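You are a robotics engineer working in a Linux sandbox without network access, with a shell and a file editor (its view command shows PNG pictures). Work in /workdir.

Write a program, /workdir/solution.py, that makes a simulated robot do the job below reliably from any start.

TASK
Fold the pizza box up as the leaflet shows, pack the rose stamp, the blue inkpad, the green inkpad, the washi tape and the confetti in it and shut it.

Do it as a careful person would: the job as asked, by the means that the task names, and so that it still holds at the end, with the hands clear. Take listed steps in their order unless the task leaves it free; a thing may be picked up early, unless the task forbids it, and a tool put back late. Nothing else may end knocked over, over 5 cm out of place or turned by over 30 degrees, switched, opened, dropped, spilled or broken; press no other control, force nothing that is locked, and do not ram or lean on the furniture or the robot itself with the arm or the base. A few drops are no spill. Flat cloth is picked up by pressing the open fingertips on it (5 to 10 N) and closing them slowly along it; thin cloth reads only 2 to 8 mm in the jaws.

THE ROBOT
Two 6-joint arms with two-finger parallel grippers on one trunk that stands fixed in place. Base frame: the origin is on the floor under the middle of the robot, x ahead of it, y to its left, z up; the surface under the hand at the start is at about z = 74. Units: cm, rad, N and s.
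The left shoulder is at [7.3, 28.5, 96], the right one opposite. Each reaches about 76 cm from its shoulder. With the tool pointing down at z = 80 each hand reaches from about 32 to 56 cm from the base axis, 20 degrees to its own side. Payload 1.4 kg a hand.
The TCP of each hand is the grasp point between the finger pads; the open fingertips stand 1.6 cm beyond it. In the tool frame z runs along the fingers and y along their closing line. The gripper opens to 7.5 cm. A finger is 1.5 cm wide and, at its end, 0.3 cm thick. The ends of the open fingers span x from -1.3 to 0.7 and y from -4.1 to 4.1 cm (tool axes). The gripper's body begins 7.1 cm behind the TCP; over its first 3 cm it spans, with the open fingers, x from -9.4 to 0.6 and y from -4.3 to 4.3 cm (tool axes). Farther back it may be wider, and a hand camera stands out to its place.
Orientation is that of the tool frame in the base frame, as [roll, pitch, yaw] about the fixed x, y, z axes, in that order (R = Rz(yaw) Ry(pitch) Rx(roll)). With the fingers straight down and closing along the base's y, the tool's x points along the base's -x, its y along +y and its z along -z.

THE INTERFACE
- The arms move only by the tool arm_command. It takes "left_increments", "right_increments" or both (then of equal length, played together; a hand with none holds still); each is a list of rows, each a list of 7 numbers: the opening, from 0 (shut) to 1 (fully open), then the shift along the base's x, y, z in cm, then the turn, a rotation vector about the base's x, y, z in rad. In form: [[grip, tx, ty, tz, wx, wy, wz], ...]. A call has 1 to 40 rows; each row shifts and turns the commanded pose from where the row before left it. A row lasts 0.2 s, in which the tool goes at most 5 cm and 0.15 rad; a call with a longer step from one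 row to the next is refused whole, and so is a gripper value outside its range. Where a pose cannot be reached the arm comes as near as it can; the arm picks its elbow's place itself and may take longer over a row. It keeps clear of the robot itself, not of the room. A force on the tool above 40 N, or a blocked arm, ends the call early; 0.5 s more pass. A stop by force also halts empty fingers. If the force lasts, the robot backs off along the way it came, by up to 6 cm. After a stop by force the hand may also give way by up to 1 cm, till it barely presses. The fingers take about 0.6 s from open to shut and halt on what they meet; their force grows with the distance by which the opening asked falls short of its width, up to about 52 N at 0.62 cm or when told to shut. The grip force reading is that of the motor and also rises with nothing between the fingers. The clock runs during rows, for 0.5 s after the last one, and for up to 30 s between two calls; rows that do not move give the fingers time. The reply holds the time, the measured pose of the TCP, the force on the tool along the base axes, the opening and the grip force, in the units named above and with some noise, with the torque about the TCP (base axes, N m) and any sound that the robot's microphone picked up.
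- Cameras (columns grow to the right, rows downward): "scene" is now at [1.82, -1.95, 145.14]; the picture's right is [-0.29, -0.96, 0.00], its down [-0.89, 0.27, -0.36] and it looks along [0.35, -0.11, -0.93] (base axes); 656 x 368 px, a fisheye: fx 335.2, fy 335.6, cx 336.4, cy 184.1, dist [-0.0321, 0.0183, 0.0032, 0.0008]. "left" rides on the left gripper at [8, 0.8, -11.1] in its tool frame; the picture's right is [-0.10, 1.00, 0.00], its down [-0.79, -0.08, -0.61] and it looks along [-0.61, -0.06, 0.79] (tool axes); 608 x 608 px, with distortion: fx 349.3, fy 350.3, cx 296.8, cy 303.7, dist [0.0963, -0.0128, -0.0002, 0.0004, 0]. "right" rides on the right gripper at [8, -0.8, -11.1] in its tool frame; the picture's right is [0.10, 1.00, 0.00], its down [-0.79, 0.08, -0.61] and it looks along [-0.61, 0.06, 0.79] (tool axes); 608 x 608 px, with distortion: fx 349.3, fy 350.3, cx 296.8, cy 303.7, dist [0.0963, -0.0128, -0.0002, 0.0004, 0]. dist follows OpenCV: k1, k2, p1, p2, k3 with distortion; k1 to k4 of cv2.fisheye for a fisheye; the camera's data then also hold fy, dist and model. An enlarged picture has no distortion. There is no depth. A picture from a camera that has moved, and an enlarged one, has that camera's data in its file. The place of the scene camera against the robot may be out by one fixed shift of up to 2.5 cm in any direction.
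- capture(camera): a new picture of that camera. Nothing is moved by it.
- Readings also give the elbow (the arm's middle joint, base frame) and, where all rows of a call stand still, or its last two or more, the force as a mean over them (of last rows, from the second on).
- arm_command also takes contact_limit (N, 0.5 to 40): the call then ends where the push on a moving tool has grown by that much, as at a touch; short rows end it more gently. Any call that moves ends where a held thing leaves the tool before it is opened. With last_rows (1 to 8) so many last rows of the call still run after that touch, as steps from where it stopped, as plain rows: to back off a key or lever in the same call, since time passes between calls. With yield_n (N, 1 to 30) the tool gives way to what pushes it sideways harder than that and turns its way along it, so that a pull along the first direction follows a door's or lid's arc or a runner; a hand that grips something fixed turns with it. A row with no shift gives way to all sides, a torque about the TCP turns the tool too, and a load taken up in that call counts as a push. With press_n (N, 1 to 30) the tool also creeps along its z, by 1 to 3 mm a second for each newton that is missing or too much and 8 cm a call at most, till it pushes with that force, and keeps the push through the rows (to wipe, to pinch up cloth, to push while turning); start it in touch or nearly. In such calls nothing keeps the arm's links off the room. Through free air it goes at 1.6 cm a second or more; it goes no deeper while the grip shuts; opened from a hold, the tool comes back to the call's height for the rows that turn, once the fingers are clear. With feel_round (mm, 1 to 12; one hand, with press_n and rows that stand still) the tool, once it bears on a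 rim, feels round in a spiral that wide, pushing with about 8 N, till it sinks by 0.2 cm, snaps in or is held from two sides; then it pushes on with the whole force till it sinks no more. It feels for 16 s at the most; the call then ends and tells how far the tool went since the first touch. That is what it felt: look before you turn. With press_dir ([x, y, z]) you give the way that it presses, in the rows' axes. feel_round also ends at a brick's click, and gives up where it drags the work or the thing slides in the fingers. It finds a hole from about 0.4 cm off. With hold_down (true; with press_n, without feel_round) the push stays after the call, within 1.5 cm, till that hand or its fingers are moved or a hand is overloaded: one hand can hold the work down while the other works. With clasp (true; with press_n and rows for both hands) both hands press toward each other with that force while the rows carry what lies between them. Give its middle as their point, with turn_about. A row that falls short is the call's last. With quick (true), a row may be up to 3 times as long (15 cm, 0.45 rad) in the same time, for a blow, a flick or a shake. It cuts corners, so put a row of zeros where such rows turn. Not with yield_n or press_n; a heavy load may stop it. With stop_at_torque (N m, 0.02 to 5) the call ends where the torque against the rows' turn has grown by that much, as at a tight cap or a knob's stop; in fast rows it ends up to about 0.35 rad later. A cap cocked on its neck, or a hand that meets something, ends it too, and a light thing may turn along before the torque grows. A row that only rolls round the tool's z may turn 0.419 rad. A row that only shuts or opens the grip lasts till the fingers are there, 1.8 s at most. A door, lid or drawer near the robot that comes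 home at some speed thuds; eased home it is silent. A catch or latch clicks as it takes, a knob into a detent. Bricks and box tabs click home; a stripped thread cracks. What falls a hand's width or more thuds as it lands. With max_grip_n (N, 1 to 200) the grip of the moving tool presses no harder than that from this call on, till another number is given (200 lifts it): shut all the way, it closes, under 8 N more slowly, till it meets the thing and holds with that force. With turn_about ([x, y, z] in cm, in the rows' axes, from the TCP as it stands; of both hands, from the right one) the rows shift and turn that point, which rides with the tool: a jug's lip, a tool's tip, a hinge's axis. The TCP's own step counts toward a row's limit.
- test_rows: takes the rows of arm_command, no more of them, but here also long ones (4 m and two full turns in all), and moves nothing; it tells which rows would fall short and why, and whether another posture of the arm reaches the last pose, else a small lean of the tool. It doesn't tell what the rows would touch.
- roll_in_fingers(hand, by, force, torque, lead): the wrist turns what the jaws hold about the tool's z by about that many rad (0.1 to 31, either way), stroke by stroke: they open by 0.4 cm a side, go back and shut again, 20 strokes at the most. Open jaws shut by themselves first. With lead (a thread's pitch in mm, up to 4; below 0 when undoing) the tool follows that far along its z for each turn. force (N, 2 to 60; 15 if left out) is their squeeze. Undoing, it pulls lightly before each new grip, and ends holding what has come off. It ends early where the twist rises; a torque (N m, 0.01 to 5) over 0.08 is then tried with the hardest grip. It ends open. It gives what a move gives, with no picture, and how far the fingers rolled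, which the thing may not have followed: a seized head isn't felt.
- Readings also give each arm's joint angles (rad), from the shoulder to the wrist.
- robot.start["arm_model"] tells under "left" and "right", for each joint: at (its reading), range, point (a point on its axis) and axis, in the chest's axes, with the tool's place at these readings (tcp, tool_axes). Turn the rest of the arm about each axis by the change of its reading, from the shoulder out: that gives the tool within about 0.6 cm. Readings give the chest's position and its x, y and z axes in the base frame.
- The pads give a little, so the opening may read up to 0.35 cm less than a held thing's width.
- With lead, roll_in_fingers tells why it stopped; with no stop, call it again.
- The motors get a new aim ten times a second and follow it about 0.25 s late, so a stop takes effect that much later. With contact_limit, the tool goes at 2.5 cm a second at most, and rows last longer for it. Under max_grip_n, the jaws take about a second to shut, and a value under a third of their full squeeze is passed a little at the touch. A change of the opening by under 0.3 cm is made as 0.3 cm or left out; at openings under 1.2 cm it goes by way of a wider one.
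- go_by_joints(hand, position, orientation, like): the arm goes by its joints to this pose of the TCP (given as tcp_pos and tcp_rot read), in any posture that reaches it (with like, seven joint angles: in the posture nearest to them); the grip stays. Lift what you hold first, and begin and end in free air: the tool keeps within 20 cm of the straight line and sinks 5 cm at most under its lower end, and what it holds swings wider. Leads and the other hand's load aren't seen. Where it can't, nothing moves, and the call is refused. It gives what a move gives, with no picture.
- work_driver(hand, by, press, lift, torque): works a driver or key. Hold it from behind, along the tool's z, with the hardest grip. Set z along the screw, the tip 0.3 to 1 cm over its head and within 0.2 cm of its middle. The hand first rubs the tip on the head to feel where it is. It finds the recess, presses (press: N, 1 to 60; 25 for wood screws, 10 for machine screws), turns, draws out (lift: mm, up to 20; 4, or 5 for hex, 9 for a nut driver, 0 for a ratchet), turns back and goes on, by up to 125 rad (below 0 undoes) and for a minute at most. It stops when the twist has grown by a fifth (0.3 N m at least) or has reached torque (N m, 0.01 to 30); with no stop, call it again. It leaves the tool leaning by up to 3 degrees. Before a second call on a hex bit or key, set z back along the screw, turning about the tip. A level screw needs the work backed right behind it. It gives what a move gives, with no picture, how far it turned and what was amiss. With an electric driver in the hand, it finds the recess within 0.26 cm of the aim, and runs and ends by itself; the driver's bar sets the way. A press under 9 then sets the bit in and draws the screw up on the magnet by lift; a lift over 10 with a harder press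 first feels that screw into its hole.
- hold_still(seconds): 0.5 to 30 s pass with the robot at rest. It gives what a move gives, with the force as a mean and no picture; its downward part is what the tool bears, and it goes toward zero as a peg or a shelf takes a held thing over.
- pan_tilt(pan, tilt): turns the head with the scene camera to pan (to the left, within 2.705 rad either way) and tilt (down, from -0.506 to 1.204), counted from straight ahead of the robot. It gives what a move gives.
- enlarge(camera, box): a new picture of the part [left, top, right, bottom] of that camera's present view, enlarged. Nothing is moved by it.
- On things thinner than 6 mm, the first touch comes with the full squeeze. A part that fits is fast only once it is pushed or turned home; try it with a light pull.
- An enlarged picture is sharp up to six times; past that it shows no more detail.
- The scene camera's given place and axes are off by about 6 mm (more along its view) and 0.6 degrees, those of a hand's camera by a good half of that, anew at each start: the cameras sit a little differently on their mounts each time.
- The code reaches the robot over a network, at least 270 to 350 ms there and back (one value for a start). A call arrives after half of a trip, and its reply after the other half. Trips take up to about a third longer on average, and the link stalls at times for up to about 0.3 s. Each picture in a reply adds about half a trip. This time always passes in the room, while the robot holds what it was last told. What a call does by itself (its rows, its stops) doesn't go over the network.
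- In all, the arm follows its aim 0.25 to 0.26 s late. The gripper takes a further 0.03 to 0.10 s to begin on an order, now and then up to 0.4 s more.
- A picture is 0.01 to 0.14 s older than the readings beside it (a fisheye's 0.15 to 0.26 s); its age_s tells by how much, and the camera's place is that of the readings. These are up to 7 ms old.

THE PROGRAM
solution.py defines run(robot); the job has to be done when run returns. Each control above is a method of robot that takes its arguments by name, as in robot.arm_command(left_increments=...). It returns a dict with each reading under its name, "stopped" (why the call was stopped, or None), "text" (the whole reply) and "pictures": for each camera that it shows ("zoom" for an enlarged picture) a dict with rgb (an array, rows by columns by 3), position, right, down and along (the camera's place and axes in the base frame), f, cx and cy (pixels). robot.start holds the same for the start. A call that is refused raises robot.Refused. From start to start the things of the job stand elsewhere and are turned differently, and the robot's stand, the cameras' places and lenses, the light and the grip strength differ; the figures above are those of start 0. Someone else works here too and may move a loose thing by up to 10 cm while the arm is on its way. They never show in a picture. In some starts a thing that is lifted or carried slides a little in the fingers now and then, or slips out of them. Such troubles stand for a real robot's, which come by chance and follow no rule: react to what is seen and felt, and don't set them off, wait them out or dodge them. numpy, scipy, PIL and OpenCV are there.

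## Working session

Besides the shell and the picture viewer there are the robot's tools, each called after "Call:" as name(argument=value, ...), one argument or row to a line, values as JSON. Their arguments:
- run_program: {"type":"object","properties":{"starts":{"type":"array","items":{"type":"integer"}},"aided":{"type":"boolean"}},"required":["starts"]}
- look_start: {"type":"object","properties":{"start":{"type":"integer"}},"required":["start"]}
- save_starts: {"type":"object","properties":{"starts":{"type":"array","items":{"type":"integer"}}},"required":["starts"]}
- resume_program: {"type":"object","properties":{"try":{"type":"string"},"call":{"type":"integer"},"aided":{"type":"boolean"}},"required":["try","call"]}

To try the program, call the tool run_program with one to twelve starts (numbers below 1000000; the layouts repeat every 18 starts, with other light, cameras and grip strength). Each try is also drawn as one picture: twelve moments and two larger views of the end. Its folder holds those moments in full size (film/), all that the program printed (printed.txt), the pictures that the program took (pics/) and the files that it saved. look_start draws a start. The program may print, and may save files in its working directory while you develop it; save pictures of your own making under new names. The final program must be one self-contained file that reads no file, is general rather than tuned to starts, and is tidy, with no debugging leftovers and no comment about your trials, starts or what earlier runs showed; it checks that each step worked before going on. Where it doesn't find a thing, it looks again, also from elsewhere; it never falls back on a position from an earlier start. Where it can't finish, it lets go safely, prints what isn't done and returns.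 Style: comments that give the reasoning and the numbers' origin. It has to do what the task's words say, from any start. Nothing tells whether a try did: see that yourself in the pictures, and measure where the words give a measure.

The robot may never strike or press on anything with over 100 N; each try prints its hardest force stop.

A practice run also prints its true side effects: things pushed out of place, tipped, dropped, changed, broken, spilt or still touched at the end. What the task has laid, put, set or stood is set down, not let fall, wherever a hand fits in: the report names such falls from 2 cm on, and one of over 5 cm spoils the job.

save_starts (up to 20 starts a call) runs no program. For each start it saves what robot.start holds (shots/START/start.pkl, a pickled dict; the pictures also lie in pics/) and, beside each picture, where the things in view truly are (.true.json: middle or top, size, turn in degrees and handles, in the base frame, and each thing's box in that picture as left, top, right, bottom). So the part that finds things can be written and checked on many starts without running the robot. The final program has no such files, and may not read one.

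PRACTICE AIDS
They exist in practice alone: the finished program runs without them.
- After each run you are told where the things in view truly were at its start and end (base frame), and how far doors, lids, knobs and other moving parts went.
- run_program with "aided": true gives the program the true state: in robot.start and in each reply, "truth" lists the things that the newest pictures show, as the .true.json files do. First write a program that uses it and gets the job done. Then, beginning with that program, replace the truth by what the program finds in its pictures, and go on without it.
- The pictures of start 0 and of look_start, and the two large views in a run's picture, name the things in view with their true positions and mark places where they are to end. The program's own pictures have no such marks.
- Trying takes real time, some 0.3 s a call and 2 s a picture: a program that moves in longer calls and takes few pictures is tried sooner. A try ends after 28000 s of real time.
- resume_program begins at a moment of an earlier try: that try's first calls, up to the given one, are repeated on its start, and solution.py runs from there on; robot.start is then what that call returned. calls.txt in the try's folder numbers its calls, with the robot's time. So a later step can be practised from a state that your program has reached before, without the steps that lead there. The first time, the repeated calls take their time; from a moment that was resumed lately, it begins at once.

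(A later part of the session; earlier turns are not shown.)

```bash
cd /workdir && cat src/k_goods.py src/j_lid.py t13.py x2.py
```

```text
# ---------------------------------------------------------------- the goods

# Sizes in cm: width, height, how far down from the top its colour reaches, and the hole of a ring.
# Its colour is a direction from white (degrees, give or take) and a range of distances in the plane
# of log(red / green) and log(blue / green), with the table's colour taken as grey.
Good = namedtuple("Good", "name square width height coloured hole hue give strength")
GOODS = (
    Good("rose stamp", True, 4.0, 2.0, 2.0, 0.0, -59, 19, (0.1, 0.4)),
    Good("blue inkpad", True, 3.2, 1.9, 1.0, 0.0, 122, 26, (0.12, 2.0)),
    Good("green inkpad", True, 3.2, 1.9, 1.0, 0.0, -150, 22, (0.15, 2.0)),
    Good("washi tape", False, 4.2, 1.8, 1.8, 2.7, 17, 15, (0.18, 0.72)),
    Good("confetti", False, 3.6, 2.0, 0.8, 0.0, -83, 16, (0.3, 1.2)),
)
WHITE = 0.08

# Where one of the goods stands: the middle of its underside, and its turn (rad).
Sighting = namedtuple("Sighting", "foot yaw score")


def footprint(good, yaw=0.0, width=None):
    """Points round one of the goods, from its middle."""
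    angles = np.arange(24) * math.pi / 12
    ring = np.c_[np.cos(angles), np.sin(angles), np.zeros(24)]
    if good.square:
        ring /= np.abs(ring).max(1, keepdims=True)
    return ring @ turn(yaw * UP).T * (width or good.width) / 2


def good_points(good, sighting):
    """Points on the top and round the waist of one of the goods."""
    ring = sighting.foot + footprint(good, sighting.yaw)
    top = np.vstack([ring, (ring[::3] + sighting.foot) / 2, sighting.foot]) + good.height * UP
    return np.vstack([top, ring + good.height / 2 * UP])


def likeness(good, tone):
    """From 0 to 1, how much these colours, as shares of the table's, are that of one of the goods."""
    red, green, blue = np.moveaxis(np.log(tone + 0.02), -1, 0)
    tint = (red - green - WHITE + 1j * (blue - green)) * np.exp(-1j * math.radians(good.hue))
    low, high = good.strength
    margins = ((good.give - np.abs(np.angle(tint, deg=True))) / 6, (np.abs(tint) - low) / 0.05, (high - np.abs(tint)) / 0.08)
    return np.clip(0.5 + np.minimum.reduce(margins), 0, 1)


def find_good(good, view, table, shape, middle, reach, cell):
    """Look for one of the goods within some reach of a point on the level on which it may stand.

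    The picture is laid flat on the level of its top. The best place is where its outline, with the
    sides that this camera sees, holds most of its colour and has least of it round about."""
    steps = np.arange(-reach - 4, reach + 4.01, cell)
    top = np.asarray(middle) + good.height * UP
    grid = top + corners(steps, steps, (0,))
    pixels = view.project(grid).reshape(len(steps), -1, 2)
    open_to_view = (shape.hits(view.p, grid).min(1) > -0.3) & (table.lookup(table.inside, grid) > 1)
    shown = view.shows(pixels) & open_to_view.reshape(len(steps), -1)
    flat = cv2.remap(cv2.GaussianBlur(view.rgb, (0, 0), 0.8), pixels.astype(np.float32), None, cv2.INTER_LINEAR)
    like = (likeness(good, flat / table.colour(view)) * shown).astype(np.float32)
    half = int(4 / cell)

    def stencil(points):
        rays = points - view.p
        level = (view.p + rays * (top[2] - view.p[2]) / rays[:, 2:] - top)[:, 1::-1] / cell + half
        hull = cv2.convexHull(np.round(8 * level + 3.5).astype(np.int32))
        return cv2.resize(cv2.fillConvexPoly(np.zeros((16 * half + 8,) * 2, np.float32), hull, 1), (2 * half + 1,) * 2,
                          interpolation=cv2.INTER_AREA)

    def prism(yaw, width):
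        ring = top + footprint(good, yaw, width)
        return stencil(np.vstack([ring, ring - good.coloured * UP]))

    def mean_in(mask):
        """What is hidden counts for nothing, but a glimpse can't stand for the whole."""
        seen = cv2.filter2D(shown.astype(np.float32), -1, mask, borderType=cv2.BORDER_CONSTANT)
        return cv2.filter2D(like, -1, mask, borderType=cv2.BORDER_CONSTANT) / np.maximum(seen, 0.7 * mask.sum())

    best = Sighting(None, 0.0, -np.inf)
    for yaw in np.radians(np.arange(0, 90, 30 * cell)) if good.square else [0.0]:
        body = prism(yaw, good.width) - (stencil(top + footprint(good, 0, good.hole)) if good.hole else 0)
        score = (mean_in(body) - mean_in(prism(yaw, good.width + 1.4) - body))[half:-half, half:-half]
        row, column = np.unravel_index(score.argmax(), score.shape)
        if score.max() > best.score:
            best = Sighting(middle + np.array([steps[half + row], steps[half + column], 0]), yaw, float(score.max()))
    return best


class Packer(Closer):
    """Sets the goods down in the box, side by side."""

    # For each of the goods: its place (u, v), and whether the jaws close along u there. So laid out
    # they are 1 cm or more apart and from the wings and flap, and each has room for the fingers.
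    BERTHS = dict(zip(GOODS, ((-0.3, 3.0, True), (-4.9, 2.5, False), (-4.9, -2.3, False), (0.6, -2.4, True), (4.8, 1.2, False))))
    CARRY = 6.8  # the walls are 5.2 cm high
    FOUND = 0.3  # the goods score 0.5 to 0.95, the pink shirt and all else under 0.25

    def __init__(self, robot):
        super().__init__(robot)
        self.stock = {}

    def in_frame(self, points):
        """The u and v of these points."""
        return ((points - in_box(self.belief.place, 0, 0)) @ turn(self.belief.place[2] * UP))[..., :2]

    def is_inside(self, points, margin=0.0):
        """Whether all these points lie over the box's bottom, so far from its side walls and front."""
        u, v = self.in_frame(np.atleast_2d(points)).T
        return (np.abs(u) < 8.05 - margin).all() and (v > margin - 6.4).all() and (v < 7).all()

    def on_floor(self, point):
        """The point under another on the box's bottom, on the tray or on the table."""
        on_tray = self.table.lookup(self.table.free, [point])[0] < -1
        return np.array([*point[:2], TABLE + (CARD if self.is_inside(point) else TRAY_FLOOR if on_tray else 0)])

    def sight(self, good, view, near, reach):
        """Find one of the goods roughly, then to a millimetre; None if it isn't there."""
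        shape = self.belief.shape()
        rough = find_good(good, view, self.table, shape, self.on_floor(near), reach, CELL)
        found = find_good(good, view, self.table, shape, self.on_floor(rough.foot), 1.2, 0.1)
        return found if found.score > self.FOUND else None

    def take_stock(self):
        """Look from the head for all the goods, and then more closely."""
        self.inspect()
        view, middle = self.overview(), np.array([45.0, 0, TABLE])
        rough = {good: find_good(good, view, self.table, self.belief.shape(), middle, 42, CELL) for good in GOODS}
        rough = {good: found.foot for good, found in rough.items() if found.score > self.FOUND - 0.1}
        view = self.close_up(np.vstack([foot + corners((-8, 8), (-8, 8), (0,)) for foot in [middle, *rough.values()]]))
        self.belief.camera(view, "scene", self.posture)
        self.stock = {good: found for good, foot in rough.items() if (found := self.sight(good, view, foot, 1))}
        self.note("stock", *[(good.name[:5], found.foot[:2], found.score) for good, found in self.stock.items()])

    def seek(self, good):
        """The box may hide a thing from the head, so the hands look round it and into it."""
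        for hand, roll in (("right", 0), ("left", 0), ("right", 70), ("left", -70), ("right", -70), ("left", 70)):
            self.look_round(hand, roll)
            view = self.picture(hand)
            self.belief.camera(view, hand, self.posture)
            found = self.sight(good, view, in_box(self.belief.place, 0, 0), 30)
            self.park(hand)
            if found:
                self.stock[good] = found
                return
        raise Trouble(f"the {good.name} is not to be seen")

    def is_packed(self, good, margin):
        found = self.stock.get(good)
        return found is not None and self.is_inside(found.foot + footprint(good, found.yaw), margin)

    @staticmethod
    def beside(foot, heading, lean, gap, height=0.4):
        """The fingers' ends are on both sides of a thing, so far over its foot. The camera's side
        points to a heading (rad), and the hand leans that way."""
        camera = turn(heading * UP)[:, 0]
        tip = foot + (height + 0.6 * abs(sin(lean))) * UP - 0.6 * sin(lean) * camera
        return Pose(tip, axes(-cos(lean) * UP - sin(lean) * camera, camera), gap)

    def plan(self, good):
        """The hand and its lean, its heading at the pick, and its place (u, v) and heading in the box."""
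        place, found = self.belief.place, self.stock[good]
        others = np.vstack([NOTHING] + [good_points(*entry) for entry in self.stock.items() if entry[0] != good])
        card = self.belief.shape().points()
        near = np.vstack([others, card[card[:, 2] > TABLE + 1.5]])
        self.clutter = self.table.points[self.table.points[:, 2] > TABLE + 3]

        def ease(hand, foot, heading, lean, slack):
            pose = self.beside(foot, heading, lean, good.width + slack)
            return min(self.ease(hand, [pose, raised(pose, self.CARRY)]), clearance(*pose[:3], near) / 5)

        @lru_cache(maxsize=None)
        def pick(hand, lean):
            headings = found.yaw + np.radians(np.arange(0, 360, 90 if good.square else 30))
            return max((ease(hand, found.foot, heading, lean, 2), heading) for heading in headings)

        def free(spot):
            ring = in_box(place, *spot) + footprint(good, place[2], good.width + 1)
            polygon = ring[:, :2].astype(np.float32)
            return self.is_inside(ring, 0.5) and all(cv2.pointPolygonTest(polygon, tuple(p), False) < 0 for p in others[:, :2])

        *berth, along_u = self.BERTHS[good]
        spots = sorted(berth + corners(*[np.arange(-15, 16) * 0.7] * 2, (0,))[:, :2], key=lambda s: np.linalg.norm(s - berth))
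        ways = ((90, -90), (0, 180))[::1 if along_u else -1]
        options = [(hand, lean, spot, math.radians(heading)) for headings in ways for spot in list(filter(free, spots))[:20] or [berth]
                   for lean in (0, -12, 12, -24, 24, -32, 32) for hand in HANDS[::-1] for heading in headings]
        hand, lean, spot, heading = first_good(options, lambda o: min(
            pick(*o[:2])[0] / 2, ease(o[0], in_box(place, *o[2], CARD), place[2] + o[3], o[1], 0.8)), 0.04)
        self.clutter = np.vstack([self.clutter, others])
        self.note("plan", good.name, hand, lean, spot, math.degrees(heading), pick(hand, lean), LAST_EASE[0])
        return hand, lean, pick(hand, lean)[1], spot, heading

    def pick_up(self, good, hand, lean, heading):
        """Look at one of the goods from just above, feel for the level on which it stands, and lift it."""
        def pose(found, gap, height):
            spin = (found.yaw - heading + math.pi / 4) % (math.pi / 2) - math.pi / 4 if good.square else 0
            return self.beside(found.foot, heading + spin, lean, gap, height)

        def sight():
            view.p, view.R = camera
            self.belief.camera(view, hand, postures)
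            found = self.sight(good, view, self.stock[good].foot, 4)
            if found is None or np.linalg.norm(found.foot - self.stock[good].foot) > 3:
                raise Trouble(f"the {good.name} is no longer where it was")
            self.note("sight", found.foot - self.stock[good].foot, math.degrees(found.yaw), found.score)
            return found

        wide = good.width + 2
        self.travel(hand, pose(self.stock[good], WIDE, 6), squeeze=40)
        self.trim(hand)
        view = self.picture(hand)
        camera, postures = (view.p, view.R), dict(self.posture)
        found = sight()
        self.move(hand, pose(found, wide, 3.4), step=2)
        self.land(hand, pose(found, wide, 0)._replace(force=-4 * UP))
        self.move(hand, pose(found, wide, 0.5))
        found = sight()  # the same picture tells more now that its height is known
        self.move(hand, pose(found, wide, 0.4), hold=1)
        gap = self.grip(hand, 0, 15, hold=6)
        self.note("grip", gap)
        if gap < 1.5:
            raise Trouble(f"the jaws missed the {good.name}")
        self.carrying = True
        self.move(hand, pose(found, 0, 1.4), pose(found, 0, 0.4 + self.CARRY), step=2)

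    def put_down(self, good, hand, lean, spot, heading):
        """Carry the thing over the walls, lower it till the bottom bears it and only then let go."""
        def pose(gap, height):
            return self.beside(in_box(self.belief.place, *spot, CARD), self.belief.place[2] + heading, lean, gap, height)

        self.hover(hand, lambda: pose(0, 0.4 + self.CARRY), squeeze=15)
        width = self.posture[hand].gap
        if width < 1.5:
            raise Trouble(f"the {good.name} has slipped out")
        self.move(hand, pose(0, 1.6), step=1.5)
        self.move(hand, pose(0, 0.4)._replace(force=-2 * UP), step=0.4, hold=1)
        off = self.pose(hand).tip - pose(0, 0.4).tip
        self.note("down", off, width)
        if off[2] > 1.2:
            raise Trouble(f"the {good.name} has come down on something")
        self.carrying = False
        self.move(hand, pose(0, 0.3 + off[2]))
        self.move(hand, pose(width + 0.9, 0.3 + off[2]), hold=4)
        self.move(hand, pose(width + 0.9, 0.4 + self.CARRY), step=2)
        self.belief.loosen(0.3, 1)

    def pack(self):
        """Pack the goods in their order, looking each time at where they all are."""
        self.settle()
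        self.survey()
        tries = dict.fromkeys(GOODS, 0)
        while True:
            self.take_stock()
            # One that lies in the way of a wing or the flap is moved, but that isn't worth many tries.
            good = next((good for good in GOODS if not self.is_packed(good, 0.5 if tries[good] < 3 else -0.5)), None)
            if good is None:
                self.clutter = self.table.points
                return
            tries[good] += 1
            if tries[good] > 8:
                raise GiveUp(f"the {good.name} can't be packed")
            try:
                if good not in self.stock:
                    self.seek(good)
                hand, lean, heading, *berth = self.plan(good)
                self.pick_up(good, hand, lean, heading)
                self.put_down(good, hand, lean, *berth)
            except Trouble as trouble:
                self.carrying = False
                self.recover(trouble)
# ---------------------------------------------------------------- the lid

def on_lid(wall, lid, far, off=0.0):
    """In the back's section: a point this far along the lid, with the back wall and the lid at these angles."""
    return along_panels((5.14, wall), (far, lid), off=off)


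def on_flap(wall, lid, flap, far, off=0.0):
    return along_panels((5.14, wall), (13.2, lid), (far, flap), off=off)


class Closer(Folder):
    """Raises the back wall and shuts the lid."""

    # Back wall, lid and the hand's tilt, up and half way down again. The flap is folded upright at
    # first; then the hand lags behind it, which keeps it clear of the other one.
    LID_WAY = ((2, 0, 5), (12, 3, 8), (28, 5, 14), (45, 6, 20), (65, 6, 25), (85, 6, 28), (65, 6, 20), (45, 6, 10))

    def raise_back(self):
        """Carry the lid up by its flap till the back wall stands; let go, it sinks back half way.

        The lid is kept taut, or its own crease would fold instead; and the tray would rather tip
        up than let the crease break, so the right hand pins its bottom."""
        def carry(lean, wall, lid, tilt, far=2.8, gap=0.0):
            point = on_flap(wall, lid, 90 + tilt - wall - lid, far) + gap / 2 * face(90 + tilt)
            pull = 0 if gap else 1.5
            return Section(self.belief.place, "back", -1, lean).jaws(tilt, gap, inner=point, on_inner=pull * ray(wall + lid))

        def strokes(cut, depth):
            return [carry(cut.lean, *stage) for stage in self.LID_WAY[:6]]

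        pinned = self.pin("right", [(0, 0), (0, 2), (-2, 0)], (-90, -110), 15, swept([carry(30, *self.LID_WAY[5])]))
        styles = [(-1, lean, 0.0, tilt) for tilt in (-25, -15) for lean in (20, 30, 10, 38)]
        cut, depth, _ = self.take_edge("flap", strokes, styles, swept([pinned]))
        self.note("raise", LAST_EASE[0])
        for name, angle in (("back", 35), ("lid", 8), ("flap", 48)):
            self.belief.expect(name, angle, 15)
        self.move("left", *[carry(cut.lean, *stage, cut.width - depth) for stage in self.LID_WAY[:6]], step=2, hold=1)
        self.note("lid up", np.array(self.reply["left_contact_force"]))
        self.move("left", *[carry(cut.lean, *stage, cut.width - depth) for stage in self.LID_WAY[6:]], step=2)
        self.move("left", carry(cut.lean, *self.LID_WAY[-1], 3, 4.5), hold=2)
        self.move("left", carry(cut.lean, *self.LID_WAY[-1], 8, 4.5))
        self.belief.loosen(0.5, 2)
        self.park("left")
        self.take_off("right", pinned)

    def fold_back(self):
        for _ in range(10):
            try:
                if self.belief.angle("back") > 30:
                    return
                self.settle()
                if self.belief.angle("flap") < 18:
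                    self.lift("flap")
                else:
                    self.raise_back()
            except Trouble as trouble:
                self.recover(trouble)
            self.inspect()
        raise GiveUp("the back wall doesn't come up")

    def behind_lid(self, wall, lid, stand_off=0.3):
        """The upper finger is at the lid's outside. Under a low lid there is room only for the shut,
        nearly level jaws at its far end; as it rises, they slide to its middle and open."""
        tilt, lean, gap, far = (np.interp(wall + lid, (20, 35, 50, 70, 123), values) for values in (
            (-84, -76, -66, -59, -50), (42, 33, 24, 17, 15), (0, 0, 2, WIDE, WIDE), (12, 11.5, 9, 6.6, 6.6)))
        return Section(self.belief.place, "back", -1, lean).jaws(tilt, gap, inner=on_lid(wall, lid, far, -stand_off))

    def on_top(self, lid, force=0.0):
        """The upper finger is on the lid, and the lower one keeps the back wall upright."""
        pose = Section(self.belief.place, "back", -1, 15).span(on_lid(90, lid, 6.4, -0.3), (-0.04, 3.9))
        return pose._replace(force=-force * UP)

    def guide(self, cut, lid, flap, far, push, stand_off=0.35):
        """The right hand's shut fingers touch the outside of the flap."""
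        x, z = on_flap(90, lid, flap, far, -stand_off)
        return cut.jaws(-48, 0, inner=(14.12 - x, z), on_inner=(push, 0))

    def shut_lid(self):
        """The left hand pushes the lid over from behind, while the right one holds the box.

        The flap must not be creased to a right angle, for only its spring against the inner wall
        keeps the lid down. It would land on the front wall, so the right hand tucks it in."""
        belief = self.belief
        front = self.hold_front(4)
        wall, lid = belief.angle("back"), belief.angle("lid")
        ready = self.behind_lid(wall, lid, 1.5)
        self.travel("left", ready._replace(tip=ready.tip - 5 * ready.R[:, 2]))
        way = [(max(w, wall), max(a, lid)) for w, a in ((35, 0), (47, 3), (64, 6), (80, 8), (90, 15), (90, 33))]
        for name, angle in (("back", 48), ("lid", 30)):
            belief.expect(name, angle, 20)
        self.move("left", ready, *[self.behind_lid(*stage) for stage in way[:3]], step=2)
        self.note("scooped")
        self.move("left", *[self.behind_lid(*stage) for stage in way[3:]], step=2)
        self.note("upright")
        self.move("left", self.on_top(50), self.on_top(66), step=1, hold=1)
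        self.note("half")
        self.leave_front(front)
        self.move("right", front.jaws(-48, 0, inner=(-6, 12)), front.jaws(-48, 0, inner=(-4, 14.5)), hold=1)
        self.note("off")
        lid, flap = 61, belief.angle("flap")
        self.move("right", self.guide(front, lid, flap, 3.2, 0, 1.5), step=2)
        for stage in ((lid, 70, 3.2, 0.7), (63, 85, 3.2, 1.4), (64, 98, 3.2, 2), (67, 112, 3.2, 2.5)):
            self.move("right", self.guide(front, *stage), step=1, hold=1)
            self.note("guide", stage)
        for top, tip, push in ((73, (2.06, 7.3), 2.5), (80, (1.76, 6.5), 2.3), (80, (1.16, 6.2), 2), (84, (0.56, 6.2), 1)):
            self.play({"left": self.track("left", [self.on_top(top, 1)], 1),
                       "right": self.track("right", [front.jaws(-48, 0, inner=tip, on_inner=(push, 0))], 1)}, hold=1)
            self.note("tuck", top, tip)
        self.move("right", front.jaws(-48, 0, inner=(-2, 7.5)), front.jaws(-48, 0, inner=(-5, 12)), step=2)
        self.move("left", self.on_top(87, 3), self.on_top(90, 3), self.on_top(92, 10), step=0.7, hold=2)
        self.note("pressed")
        down = self.on_top(90)
        self.move("left", *[down._replace(tip=down.tip + (x, z) @ (front.plane * [[-1], [1]]))
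                            for x, z in ((-0.7, 1.5), (-0.7, 6), (-6, 12))], step=2)
        for name, angle in (("back", 88), ("lid", 93), ("flap", 86), ("wingL", 90), ("wingR", 90)):
            belief.expect(name, angle, 5)
        belief.loosen(0.7, 2)
from fake import *
import json
G=[g.name for g in GOODS]
for k in range(18):
    d=json.load(open(f'shots/{k}/pics/000_scene.true.json')); d=d if isinstance(d,list) else d['things']; T={t['name']:t for t in d}
    for c in('left','right'):
        d=json.load(open(f'shots/{k}/pics/000_{c}.true.json')); d=d if isinstance(d,list) else d['things']; T.update({t['name']:t for t in d})
    j=fakejob(k if k in(0,1,2,8,10,11,12,14,15,17) else 10,Packer,eval(sys.argv[1])); out=[]
    if k not in(0,1,2,8,10,11,12,14,15,17): j.table.points=j.table.points[:0]
    j.note=lambda *w:out.append(f"{w[2][0]}{w[3]}{fm(np.round(w[4]-j.BERTHS[g][:2],1)) if np.abs(w[4]-j.BERTHS[g][:2]).max()>0 else ''} h{w[5]:.0f} {w[6][0]:.2f}/{w[7]:.2f}")
    for n,a in dict(j.LOCKED,wingL=88,wingR=88,flap=43,earBL=88,earBR=88,back=30).items(): j.belief.expect(n,a,1)
    j.stock={g:Sighting(np.array([*T[g.name]['centre'][:2],74.4]),np.radians(T[g.name]['yaw'])*g.square,1) for g in GOODS if g.name in T}
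    t=time.process_time()
    for g in list(j.stock):
        hand,lean,h,spot,hh=j.plan(g); j.stock[g]=Sighting(in_box(j.belief.place,*spot,CARD),j.belief.place[2],1)
    print(k,' | '.join(out),f'{time.process_time()-t:.1f}')
def job(j):
    for n in j.sides_by_reach(j.belief.place[0]): FOCUS.clear(); FOCUS.add(n); j.crease(n,78,150)
    j.note('sides')
    for e in ('earBL','earBR','earFL','earFR'): FOCUS.clear(); FOCUS.update({e,'side'+e[-1]}); j.fold_ear(e)
    FOCUS.clear(); FOCUS.update({'front','top','inner','earFL','earFR'})
    j.fold_front(); j.note('front done')
    for n in ('wingL','wingR'): FOCUS.clear(); FOCUS.add(n); j.crease(n,86,163)
    FOCUS.clear(); FOCUS.update({'back','lid','flap'}); j.fold_back(); j.note('back done')
    FOCUS.update({'wingL','wingR'}); j.shut_lid(); j.inspect(); j.note('shut')
def run(robot):
    import traceback
    j=devjob(robot,Closer)
    try:
        j.belief.put_box([40,15,0]); j.survey(180); j.get_bearings(); j.survey(); job(j)
    except Exception: print(traceback.format_exc())
```

```bash
cd /workdir && cat src/h_crease.py src/g_section.py
```

```text
# ---------------------------------------------------------------- breaking creases

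class Creaser(Eyes):
    """Slides the box about, and breaks the creases of panels that lie flat on the table.

    The card springs back: folded to an angle, it stays at about 0.6 of it less 7 degrees. So a
    panel that is to stand upright has to be folded nearly flat onto its neighbour first."""

    def approach(self, hand, name, strokes, styles, height=6.0, avoid=NOTHING):
        """Choose the style (side, lean, shift, and what else the strokes take) in which the hand works
        at a crease most easily, hover over the first stroke and look. Gives the section as now seen."""
        def section(style):
            return Section(self.belief.place, name, *style[:3])

        def poses(style):
            first, *rest = strokes(section(style), *style[3:])
            return [raised(first, height), first, *rest]

        style = self.choose(hand, styles, poses, avoid)
        self.note("style", name, style, LAST_EASE[0])
        self.hover(hand, lambda: poses(style)[0])
        return (section(style), *style[3:])

    def hover(self, hand, pose_now, squeeze=40):
        """Go to a pose that depends on the box's place, and look; again if that showed it elsewhere."""
        for _ in range(3):
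            self.travel(hand, pose_now(), squeeze)
            self.look(hand)
            if np.linalg.norm(pose_now().tip - self.pose(hand).tip) < 1.5:
                return
        raise Trouble(f"the {hand} hand doesn't get over its work")

    def land(self, hand, pose):
        """Come down gently on the card or table, learn its height from the touch, then press in full."""
        share = 4 / np.linalg.norm(pose.force)
        self.move(hand, raised(pose, 1.2), step=2)
        self.move(hand, pose._replace(force=share * pose.force, moment=share * pose.moment), step=0.4, hold=1)
        tip = self.pose(hand).tip
        self.note("touch", tip - pose.tip)
        if abs(tip[2] - pose.tip[2]) > 0.9:
            raise Trouble(f"the {hand} hand met no surface where it should have")
        self.belief.touch(hand, self.posture[hand].q, tip, pose.tip[2])
        self.move(hand, pose, hold=1)

    def take_off(self, hand, pose, height=7.0):
        """Ease off a pressing pose before rising, so that nothing is dragged along."""
        self.move(hand, raised(pose, 0.6), raised(pose, height), step=3)

    def misfit(self, places, best_x):
        """How badly the box, as it is now folded, would lie at each of these places (x, y, yaw).

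        By the arms' joint ranges, both hands take all their poses with its middle near (40, 15) and
        the lid straight to the left. But its low parts, and the finger that has yet to get at the
        edge of each flat panel, must be clear of the other things; and it must not tip off the table."""
        belief = self.belief
        card = Shape((0, 0, 0), belief.angles).points()
        needs = [card[card[:, 2] < TABLE + 3, :2], [(0, -11)]]
        for name, (middle, inward, width) in SECTIONS.items():
            if belief.angle(name) < 18 and name != "back":
                finger = middle - np.array(inward) * (13.7 if name == "front" else width + 1.5)
                needs.append([finger + off * np.array(inward[::-1]) for off in (-2, 2)])

        def field_at(field, points):
            c, s = np.cos(places[:, 2:]), np.sin(places[:, 2:])
            u, v = np.transpose(points)
            return Table.lookup(field, np.stack([places[:, :1] + c * u - s * v, places[:, 1:2] + s * u + c * v], -1)).min(1)

        crowded = np.maximum(1.0 - field_at(self.table.free, np.vstack(needs)), 0)
        hanging = np.maximum(1.0 - field_at(self.table.inside, [(-8.1, -7), (-8.1, 25), (0, -20)]), 0)
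        off = (places - (best_x, 15, -0.03)) / (1.2, 3.0, 0.06)
        return dots(off, off) + (6 * crowded) ** 2 + (3 * hanging) ** 2

    def carry(self, name, goal):
        """Take a raised side wall between the jaws and draw the box to another place (x, y, yaw)."""
        def strokes(cut, depth, tilt):
            return [self.astride(cut.at(place), 90 + tilt, tilt, CARD, depth, shut=True)
                    for place in np.linspace(self.belief.place, goal, 4)]

        tilts = (-20, -12, -8) if self.belief.angle(name) < 48 else (-12, -20, 0)
        cut, depth, tilt, _ = self.take_edge(name, strokes, self.styles(*zip(tilts, tilts)))
        poses = strokes(cut, depth, tilt)
        self.belief.loosen(3, 10)
        self.move("left", *[raised(pose, 0.3) for pose in poses], poses[-1], step=1.5, hold=1)
        self.belief.put_box(goal)
        self.belief.expect(name, max(self.belief.angle(name), 40), 8)
        self.release(cut.at(goal), tilt, depth)

    def settle(self, best_x=40.0):
        """Move the box to the best place for the work, unless it lies nearly as well already
        or has no wall yet to be taken by."""
        belief = self.belief
        places = corners(np.arange(35, 44, 0.5), np.arange(10, 33, 0.75), np.arange(-0.2, 0.15, 0.04))
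        for _ in range(2):
            misfit = self.misfit(np.vstack([belief.place, places]), best_x)
            goal = places[misfit[1:].argmin()]
            walls = [name for name in self.sides_by_reach(min(belief.place[0], goal[0])) if belief.angle(name) >= 18]
            if not walls or misfit[0] < misfit.min() + 4 or (np.abs(goal - belief.place) < (0.7, 0.7, 0.05)).all():
                return
            self.note("settle", belief.place, misfit[0], goal, misfit.min())
            self.carry(walls[0], goal)
            self.inspect()

    @staticmethod
    def sides_by_reach(x):
        """The two side walls of a box this far ahead, the handier one first."""
        return ("sideL", "sideR") if x > 38 else ("sideR", "sideL")

    @staticmethod
    def styles(*extras):
        """Ways to hold the hand at a crease, the plainest first; extras are tried at each of them."""
        return [(side, lean, 0.0, *extra) for extra in extras or [()] for lean in (0, 12, -12, 24, -24) for side in (1, -1)]

    def lift(self, name):
        """Raise a flat panel's edge a little. One finger pins the card at the crease, the other
        closes on the panel's cut edge, and the hand tilts about the pinning finger."""
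        def strokes(cut, tilt):
            return [cut.jaws(-1.7, WIDE, inner=(1.3, CARD), on_inner=(0, -12), on_outer=(0, -6)),
                    cut.jaws(tilt, 4.5, inner=(0, CARD), on_inner=(0, -10))]

        styles = sorted(self.styles((40,), (33,), (27,)), key=lambda style: abs(style[1]) > 20)
        cut, tilt = self.approach("left", name, strokes, styles)
        self.land("left", strokes(cut, tilt)[0])
        gap = self.grip("left", 0, 12, hold=5)
        self.note("lift", gap, cut.fingers(self.pose("left"), gap), tilt, cut.lean)
        self.belief.expect(name, max(self.belief.angle(name), 0.4 * tilt), 7)
        self.belief.loosen(0.5, 2)
        if gap < 3:
            raise Trouble("the finger slid over the card's edge")
        x = cut.fingers(self.pose("left"), gap)[0][0]
        # The jaws go on closing, by up to a centimetre, as the edge creeps up the pad.
        self.move("left", *[cut.jaws(t, gap, inner=(x, CARD), on_inner=(0, t / 8 - 15))._replace(gap=gap - 1.1)
                            for t in np.linspace(0, tilt, 5)])
        self.note("lifted", self.posture["left"].gap)
        self.move("left", cut.jaws(tilt, gap, inner=(x, CARD), on_inner=(0, -4)), hold=2)
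        self.move("left", cut.jaws(tilt, gap, inner=(x, CARD + 1)), cut.jaws(tilt, WIDE, inner=(x, 2)),
                  cut.jaws(tilt / 2, WIDE, inner=(x, 7)), squeeze=40)

    @staticmethod
    def astride(cut, angle, tilt, gap, depth, back=0.0, shut=False):
        """The outer finger reaches this far past the edge of a panel at an angle, and stands back from it."""
        x, z = along_panels((cut.width, angle)) - depth * ray(90 + tilt) - back * face(90 + tilt)
        return cut.jaws(tilt, gap, outer=(x, max(z, 0.25)), shut=shut)

    def take_edge(self, name, strokes_after, styles, avoid=NOTHING):
        """Take a panel whose edge is off the table between the jaws. They lean outward, so that
        the outer finger gets under the edge and the panel stands up as they shut."""
        def depth(cut, tilt):
            return np.clip((cut.width * sin(self.belief.angle(name)) - 0.3) / cos(tilt), 1.2, 2.0)

        def strokes(cut, tilt, *more):
            return [self.astride(cut, self.belief.angle(name), tilt, 6, depth(cut, tilt), 1),
                    *strokes_after(cut, depth(cut, tilt), *more)]

        cut, tilt, *more = self.approach("left", name, strokes, styles, 5, avoid)
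        angle, deep = self.belief.angle(name), depth(cut, tilt)
        between = min(angle - tilt, 80)  # the angle between the panel and the pads

        def gap(between):
            return deep * cos(between) / sin(between) + 0.2

        self.move("left", self.astride(cut, angle, tilt, 6, -0.5, 1), self.astride(cut, angle, tilt, 6, deep, 1),
                  self.astride(cut, angle, tilt, min(gap(between) + 1, 6), deep, 0.4), step=1.5)
        closing = [self.astride(cut, b + tilt, tilt, gap(b), deep) for b in np.linspace(between, 62, 4) if between < 62]
        self.move("left", *closing, self.astride(cut, 78 + tilt, tilt, 0.5, deep, shut=True),
                  self.astride(cut, 90 + tilt, tilt, CARD, deep, shut=True), step=1, hold=3)
        self.belief.loosen(0.7, 3)
        self.note("pinch", self.posture["left"].gap, tilt, more, cut.lean)
        if not 0.07 < self.posture["left"].gap < 0.5:
            raise Trouble("the jaws missed the card")
        return (cut, deep, tilt, *more)

    def release(self, cut, tilt, depth):
        """Open the jaws round a panel that they hold, and draw them off it."""
        self.move("left", self.astride(cut, 90 + tilt, tilt, 3.4, depth, 1.9), hold=2)
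        self.move("left", self.astride(cut, 90 + tilt, tilt, 3.4, depth - 5, 1.9))
        self.belief.loosen(1, 4)

    def bend(self, name):
        """Take a raised panel by its edge and fold it some 35 degrees past upright."""
        def strokes(cut, depth, tilt):
            return [self.astride(cut, 90 + tilt, tilt, CARD, depth)]

        styles = self.styles((-20, 38), (-12, 38), (-20, 32), (-12, 32), (-8, 27))
        cut, depth, start, tilt = self.take_edge(name, strokes, styles)
        self.move("left", *[self.astride(cut, 90 + t, t, CARD, depth, shut=True) for t in np.linspace(start, tilt, 7)[1:]])
        self.note("bent")
        self.belief.expect(name, 0.6 * (90 + tilt) - 12, 8)
        # Let go of while bent, the card would shove the box away.
        self.move("left", *[self.astride(cut, 90 + t, t, CARD, depth, shut=True) for t in np.linspace(tilt, start, 5)[1:]])
        self.release(cut, start, depth)

    def nip(self, name, angle, force):
        """Fold a standing panel nearly flat. The inner finger pins the card just beyond where the
        panel's edge will come down, and the outer one closes in and presses the panel over."""
        def reach(cut):
            return float(np.clip(WIDE - 0.6 - cut.width * cos(self.belief.angle(name)), 3.0, cut.width + 0.1))

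        def pressing(cut, pin, angle, push):
            outer = along_panels((0.57 * pin, angle), off=-CARD / 2)
            push = push * face(angle)
            return cut.span((pin, 0.3), outer, on_inner=(-push[0], -14 - push[1]), on_outer=push)

        def opened(cut, pin, tilt):
            return cut.jaws(tilt, WIDE - (tilt - 8) / 10 * pin / 5, inner=(pin, 0.2), on_inner=(0, -14))

        def strokes(cut):
            return [opened(cut, reach(cut), 8), pressing(cut, reach(cut), 120, 0)]

        cut, = self.approach("left", name, strokes, self.styles(), height=7)
        pin = reach(cut)
        angle = min(angle, 165 - 10 * (cut.width - pin))  # else the edge would meet the inner finger
        self.land("left", opened(cut, pin, 8))
        way = [opened(cut, pin, tilt) for tilt in (8, 14, 21, 27)] + [pressing(cut, pin, 120, 0), pressing(cut, pin, 138, 1)]
        self.move("left", *way[1:], pressing(cut, pin, angle - 8, force / 2), hold=1)
        self.move("left", pressing(cut, pin, angle, force), hold=2)
        self.note("nip", pin, angle, force, cut.lean)
        self.belief.expect(name, 0.6 * angle - 10, 7)
        self.move("left", pressing(cut, pin, 150, 0), *way[::-1])
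        self.take_off("left", way[0])
        self.belief.loosen(0.5, 2)

    def crease(self, name, least, over):
        """Work on a panel till it stands by itself at the least angle, folding it over to another.

        The hand leans outward at times, so near panels need room before the robot, and far ones reach."""
        nips = 0
        for _ in range(14):
            angle = self.belief.angle(name)
            self.note("angle", name, angle)
            if angle >= least - 3 * max(nips - 1, 0):
                return
            try:
                self.settle(38 if name.endswith("R") else 40)
                if angle < 18:
                    self.lift(name)
                elif angle < 48:
                    self.bend(name)
                else:
                    self.nip(name, over + 3 * nips, 5 + nips)
                    nips += 1
            except Trouble as trouble:
                self.belief.expect(name, self.belief.angle(name), 20)
                self.recover(trouble)
            self.inspect()
        raise GiveUp(f"the crease of the {name} doesn't hold")

    def let_go(self):
        """Open the jaws a little and draw the hands up from whatever they are at."""
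        for hand in sorted(HANDS, key=lambda hand: -self.pose(hand).tip[2]):
            here = self.pose(hand)._replace(gap=min(WIDE, self.posture[hand].gap + 2))
            if np.linalg.norm(self.things() - here.tip, axis=1).min() < 6:
                way = (TABLE + 9 - here.tip[2]) * UP if here.tip[2] < TABLE + 6 else -4 * here.R[:, 2]
                try:
                    self.move(hand, here, hold=2, squeeze=40)
                    self.move(hand, here._replace(tip=here.tip + way), step=2)
                except Trouble as trouble:
                    print(f"while letting go: {trouble}")

    def recover(self, trouble):
        print(f"trying again: {trouble}")
        self.belief.loosen(1, 4)
        self.let_go()

    def note(self, *what):
        pass


# ---------------------------------------------------------------- poses at a crease

WIDE = 7.4  # the opening used for work, just short of the jaws' stop

# For each crease that is worked on: its middle, the way to the card's middle, and the panel's width.
SECTIONS = {
    "sideL": ((-8.13, 0), (1, 0), 5.17), "sideR": ((8.13, 0), (-1, 0), 5.17),
    "wingL": ((-7.66, 20.4), (1, 0), 4.49), "wingR": ((7.66, 20.4), (-1, 0), 4.49),
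    "flap": ((0, 25.4), (0, -1), 4.55), "front": ((0, -7.06), (0, 1), 5.17), "back": ((0, 7.06), (0, -1), 5.14),
}


def ray(angle):
    """In a section: the way along a panel that is folded up by this angle."""
    return np.array([-cos(angle), sin(angle)])


def face(angle):
    """In a section: the way that such a panel's inner face looks."""
    return np.array([sin(angle), cos(angle)])


def along_panels(*panels, off=0.0):
    """In a section: the end of a chain of (length, crease angle), off the last panel to its inner side."""
    point, total = np.array([0, CARD / 2]), 0.0
    for length, angle in panels:
        total += angle
        point = point + length * ray(total)
    return point + off * face(total)


def in_box(place, u, v, z=0.0):
    return (place[0], place[1], TABLE) + turn(place[2] * UP) @ (u, v, z)


class Section:
    """The upright plane across a crease, in which a fold is planned: x runs inward from the crease, z up.

    The jaws close within that plane, with an inner and an outer finger. The hand's camera points
    to one side along the crease; the hand may lean that way, and work off the crease's middle."""

    def __init__(self, place, name, side=1, lean=0.0, shift=0.0):
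        middle, inward, self.width = SECTIONS[name]
        self.plane = np.array([turn(place[2] * UP) @ (*inward, 0), UP])
        self.along = side * cross(UP, self.plane[0])
        self.origin = in_box(place, *middle) + shift * self.along
        self.lean = lean
        self.at = lambda place: Section(place, name, side, lean, shift)

    def jaws(self, tilt, gap, inner=None, outer=None, on_inner=(0, 0), on_outer=(0, 0), shut=False):
        """The pose with one finger's end at a given point and the hand tilted inward by so many
        degrees, each finger pushing with a given force. Shut, the jaws squeeze what keeps that gap."""
        half = face(90 + tilt) * gap / 2
        middle = inner - half if outer is None else outer + half
        down = -ray(90 + tilt) @ self.plane
        tip = self.origin + middle @ self.plane - 0.5 * abs(sin(self.lean)) * down  # its corner leads
        R = axes(cos(self.lean) * down - sin(self.lean) * self.along, self.along)
        a, b = on_inner @ self.plane, on_outer @ self.plane
        return Pose(tip, R, 0.0 if shut else gap, a + b, cross(half @ self.plane, a - b))

    def span(self, inner, outer, **pushes):
        """The pose with the two fingers' ends at these points."""
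        x, z = np.subtract(inner, outer)
        return self.jaws(-math.degrees(math.atan2(z, x)), min(math.hypot(x, z), WIDE), inner=inner, **pushes)

    def fingers(self, pose, gap):
        """Where the inner and the outer finger's end are in a pose."""
        x, z = -self.plane @ pose.R[:, 2]
        middle, half = self.plane @ (pose.tip - self.origin), face(90 + math.degrees(math.atan2(x, z))) * gap / 2
        return middle + half, middle - half
```

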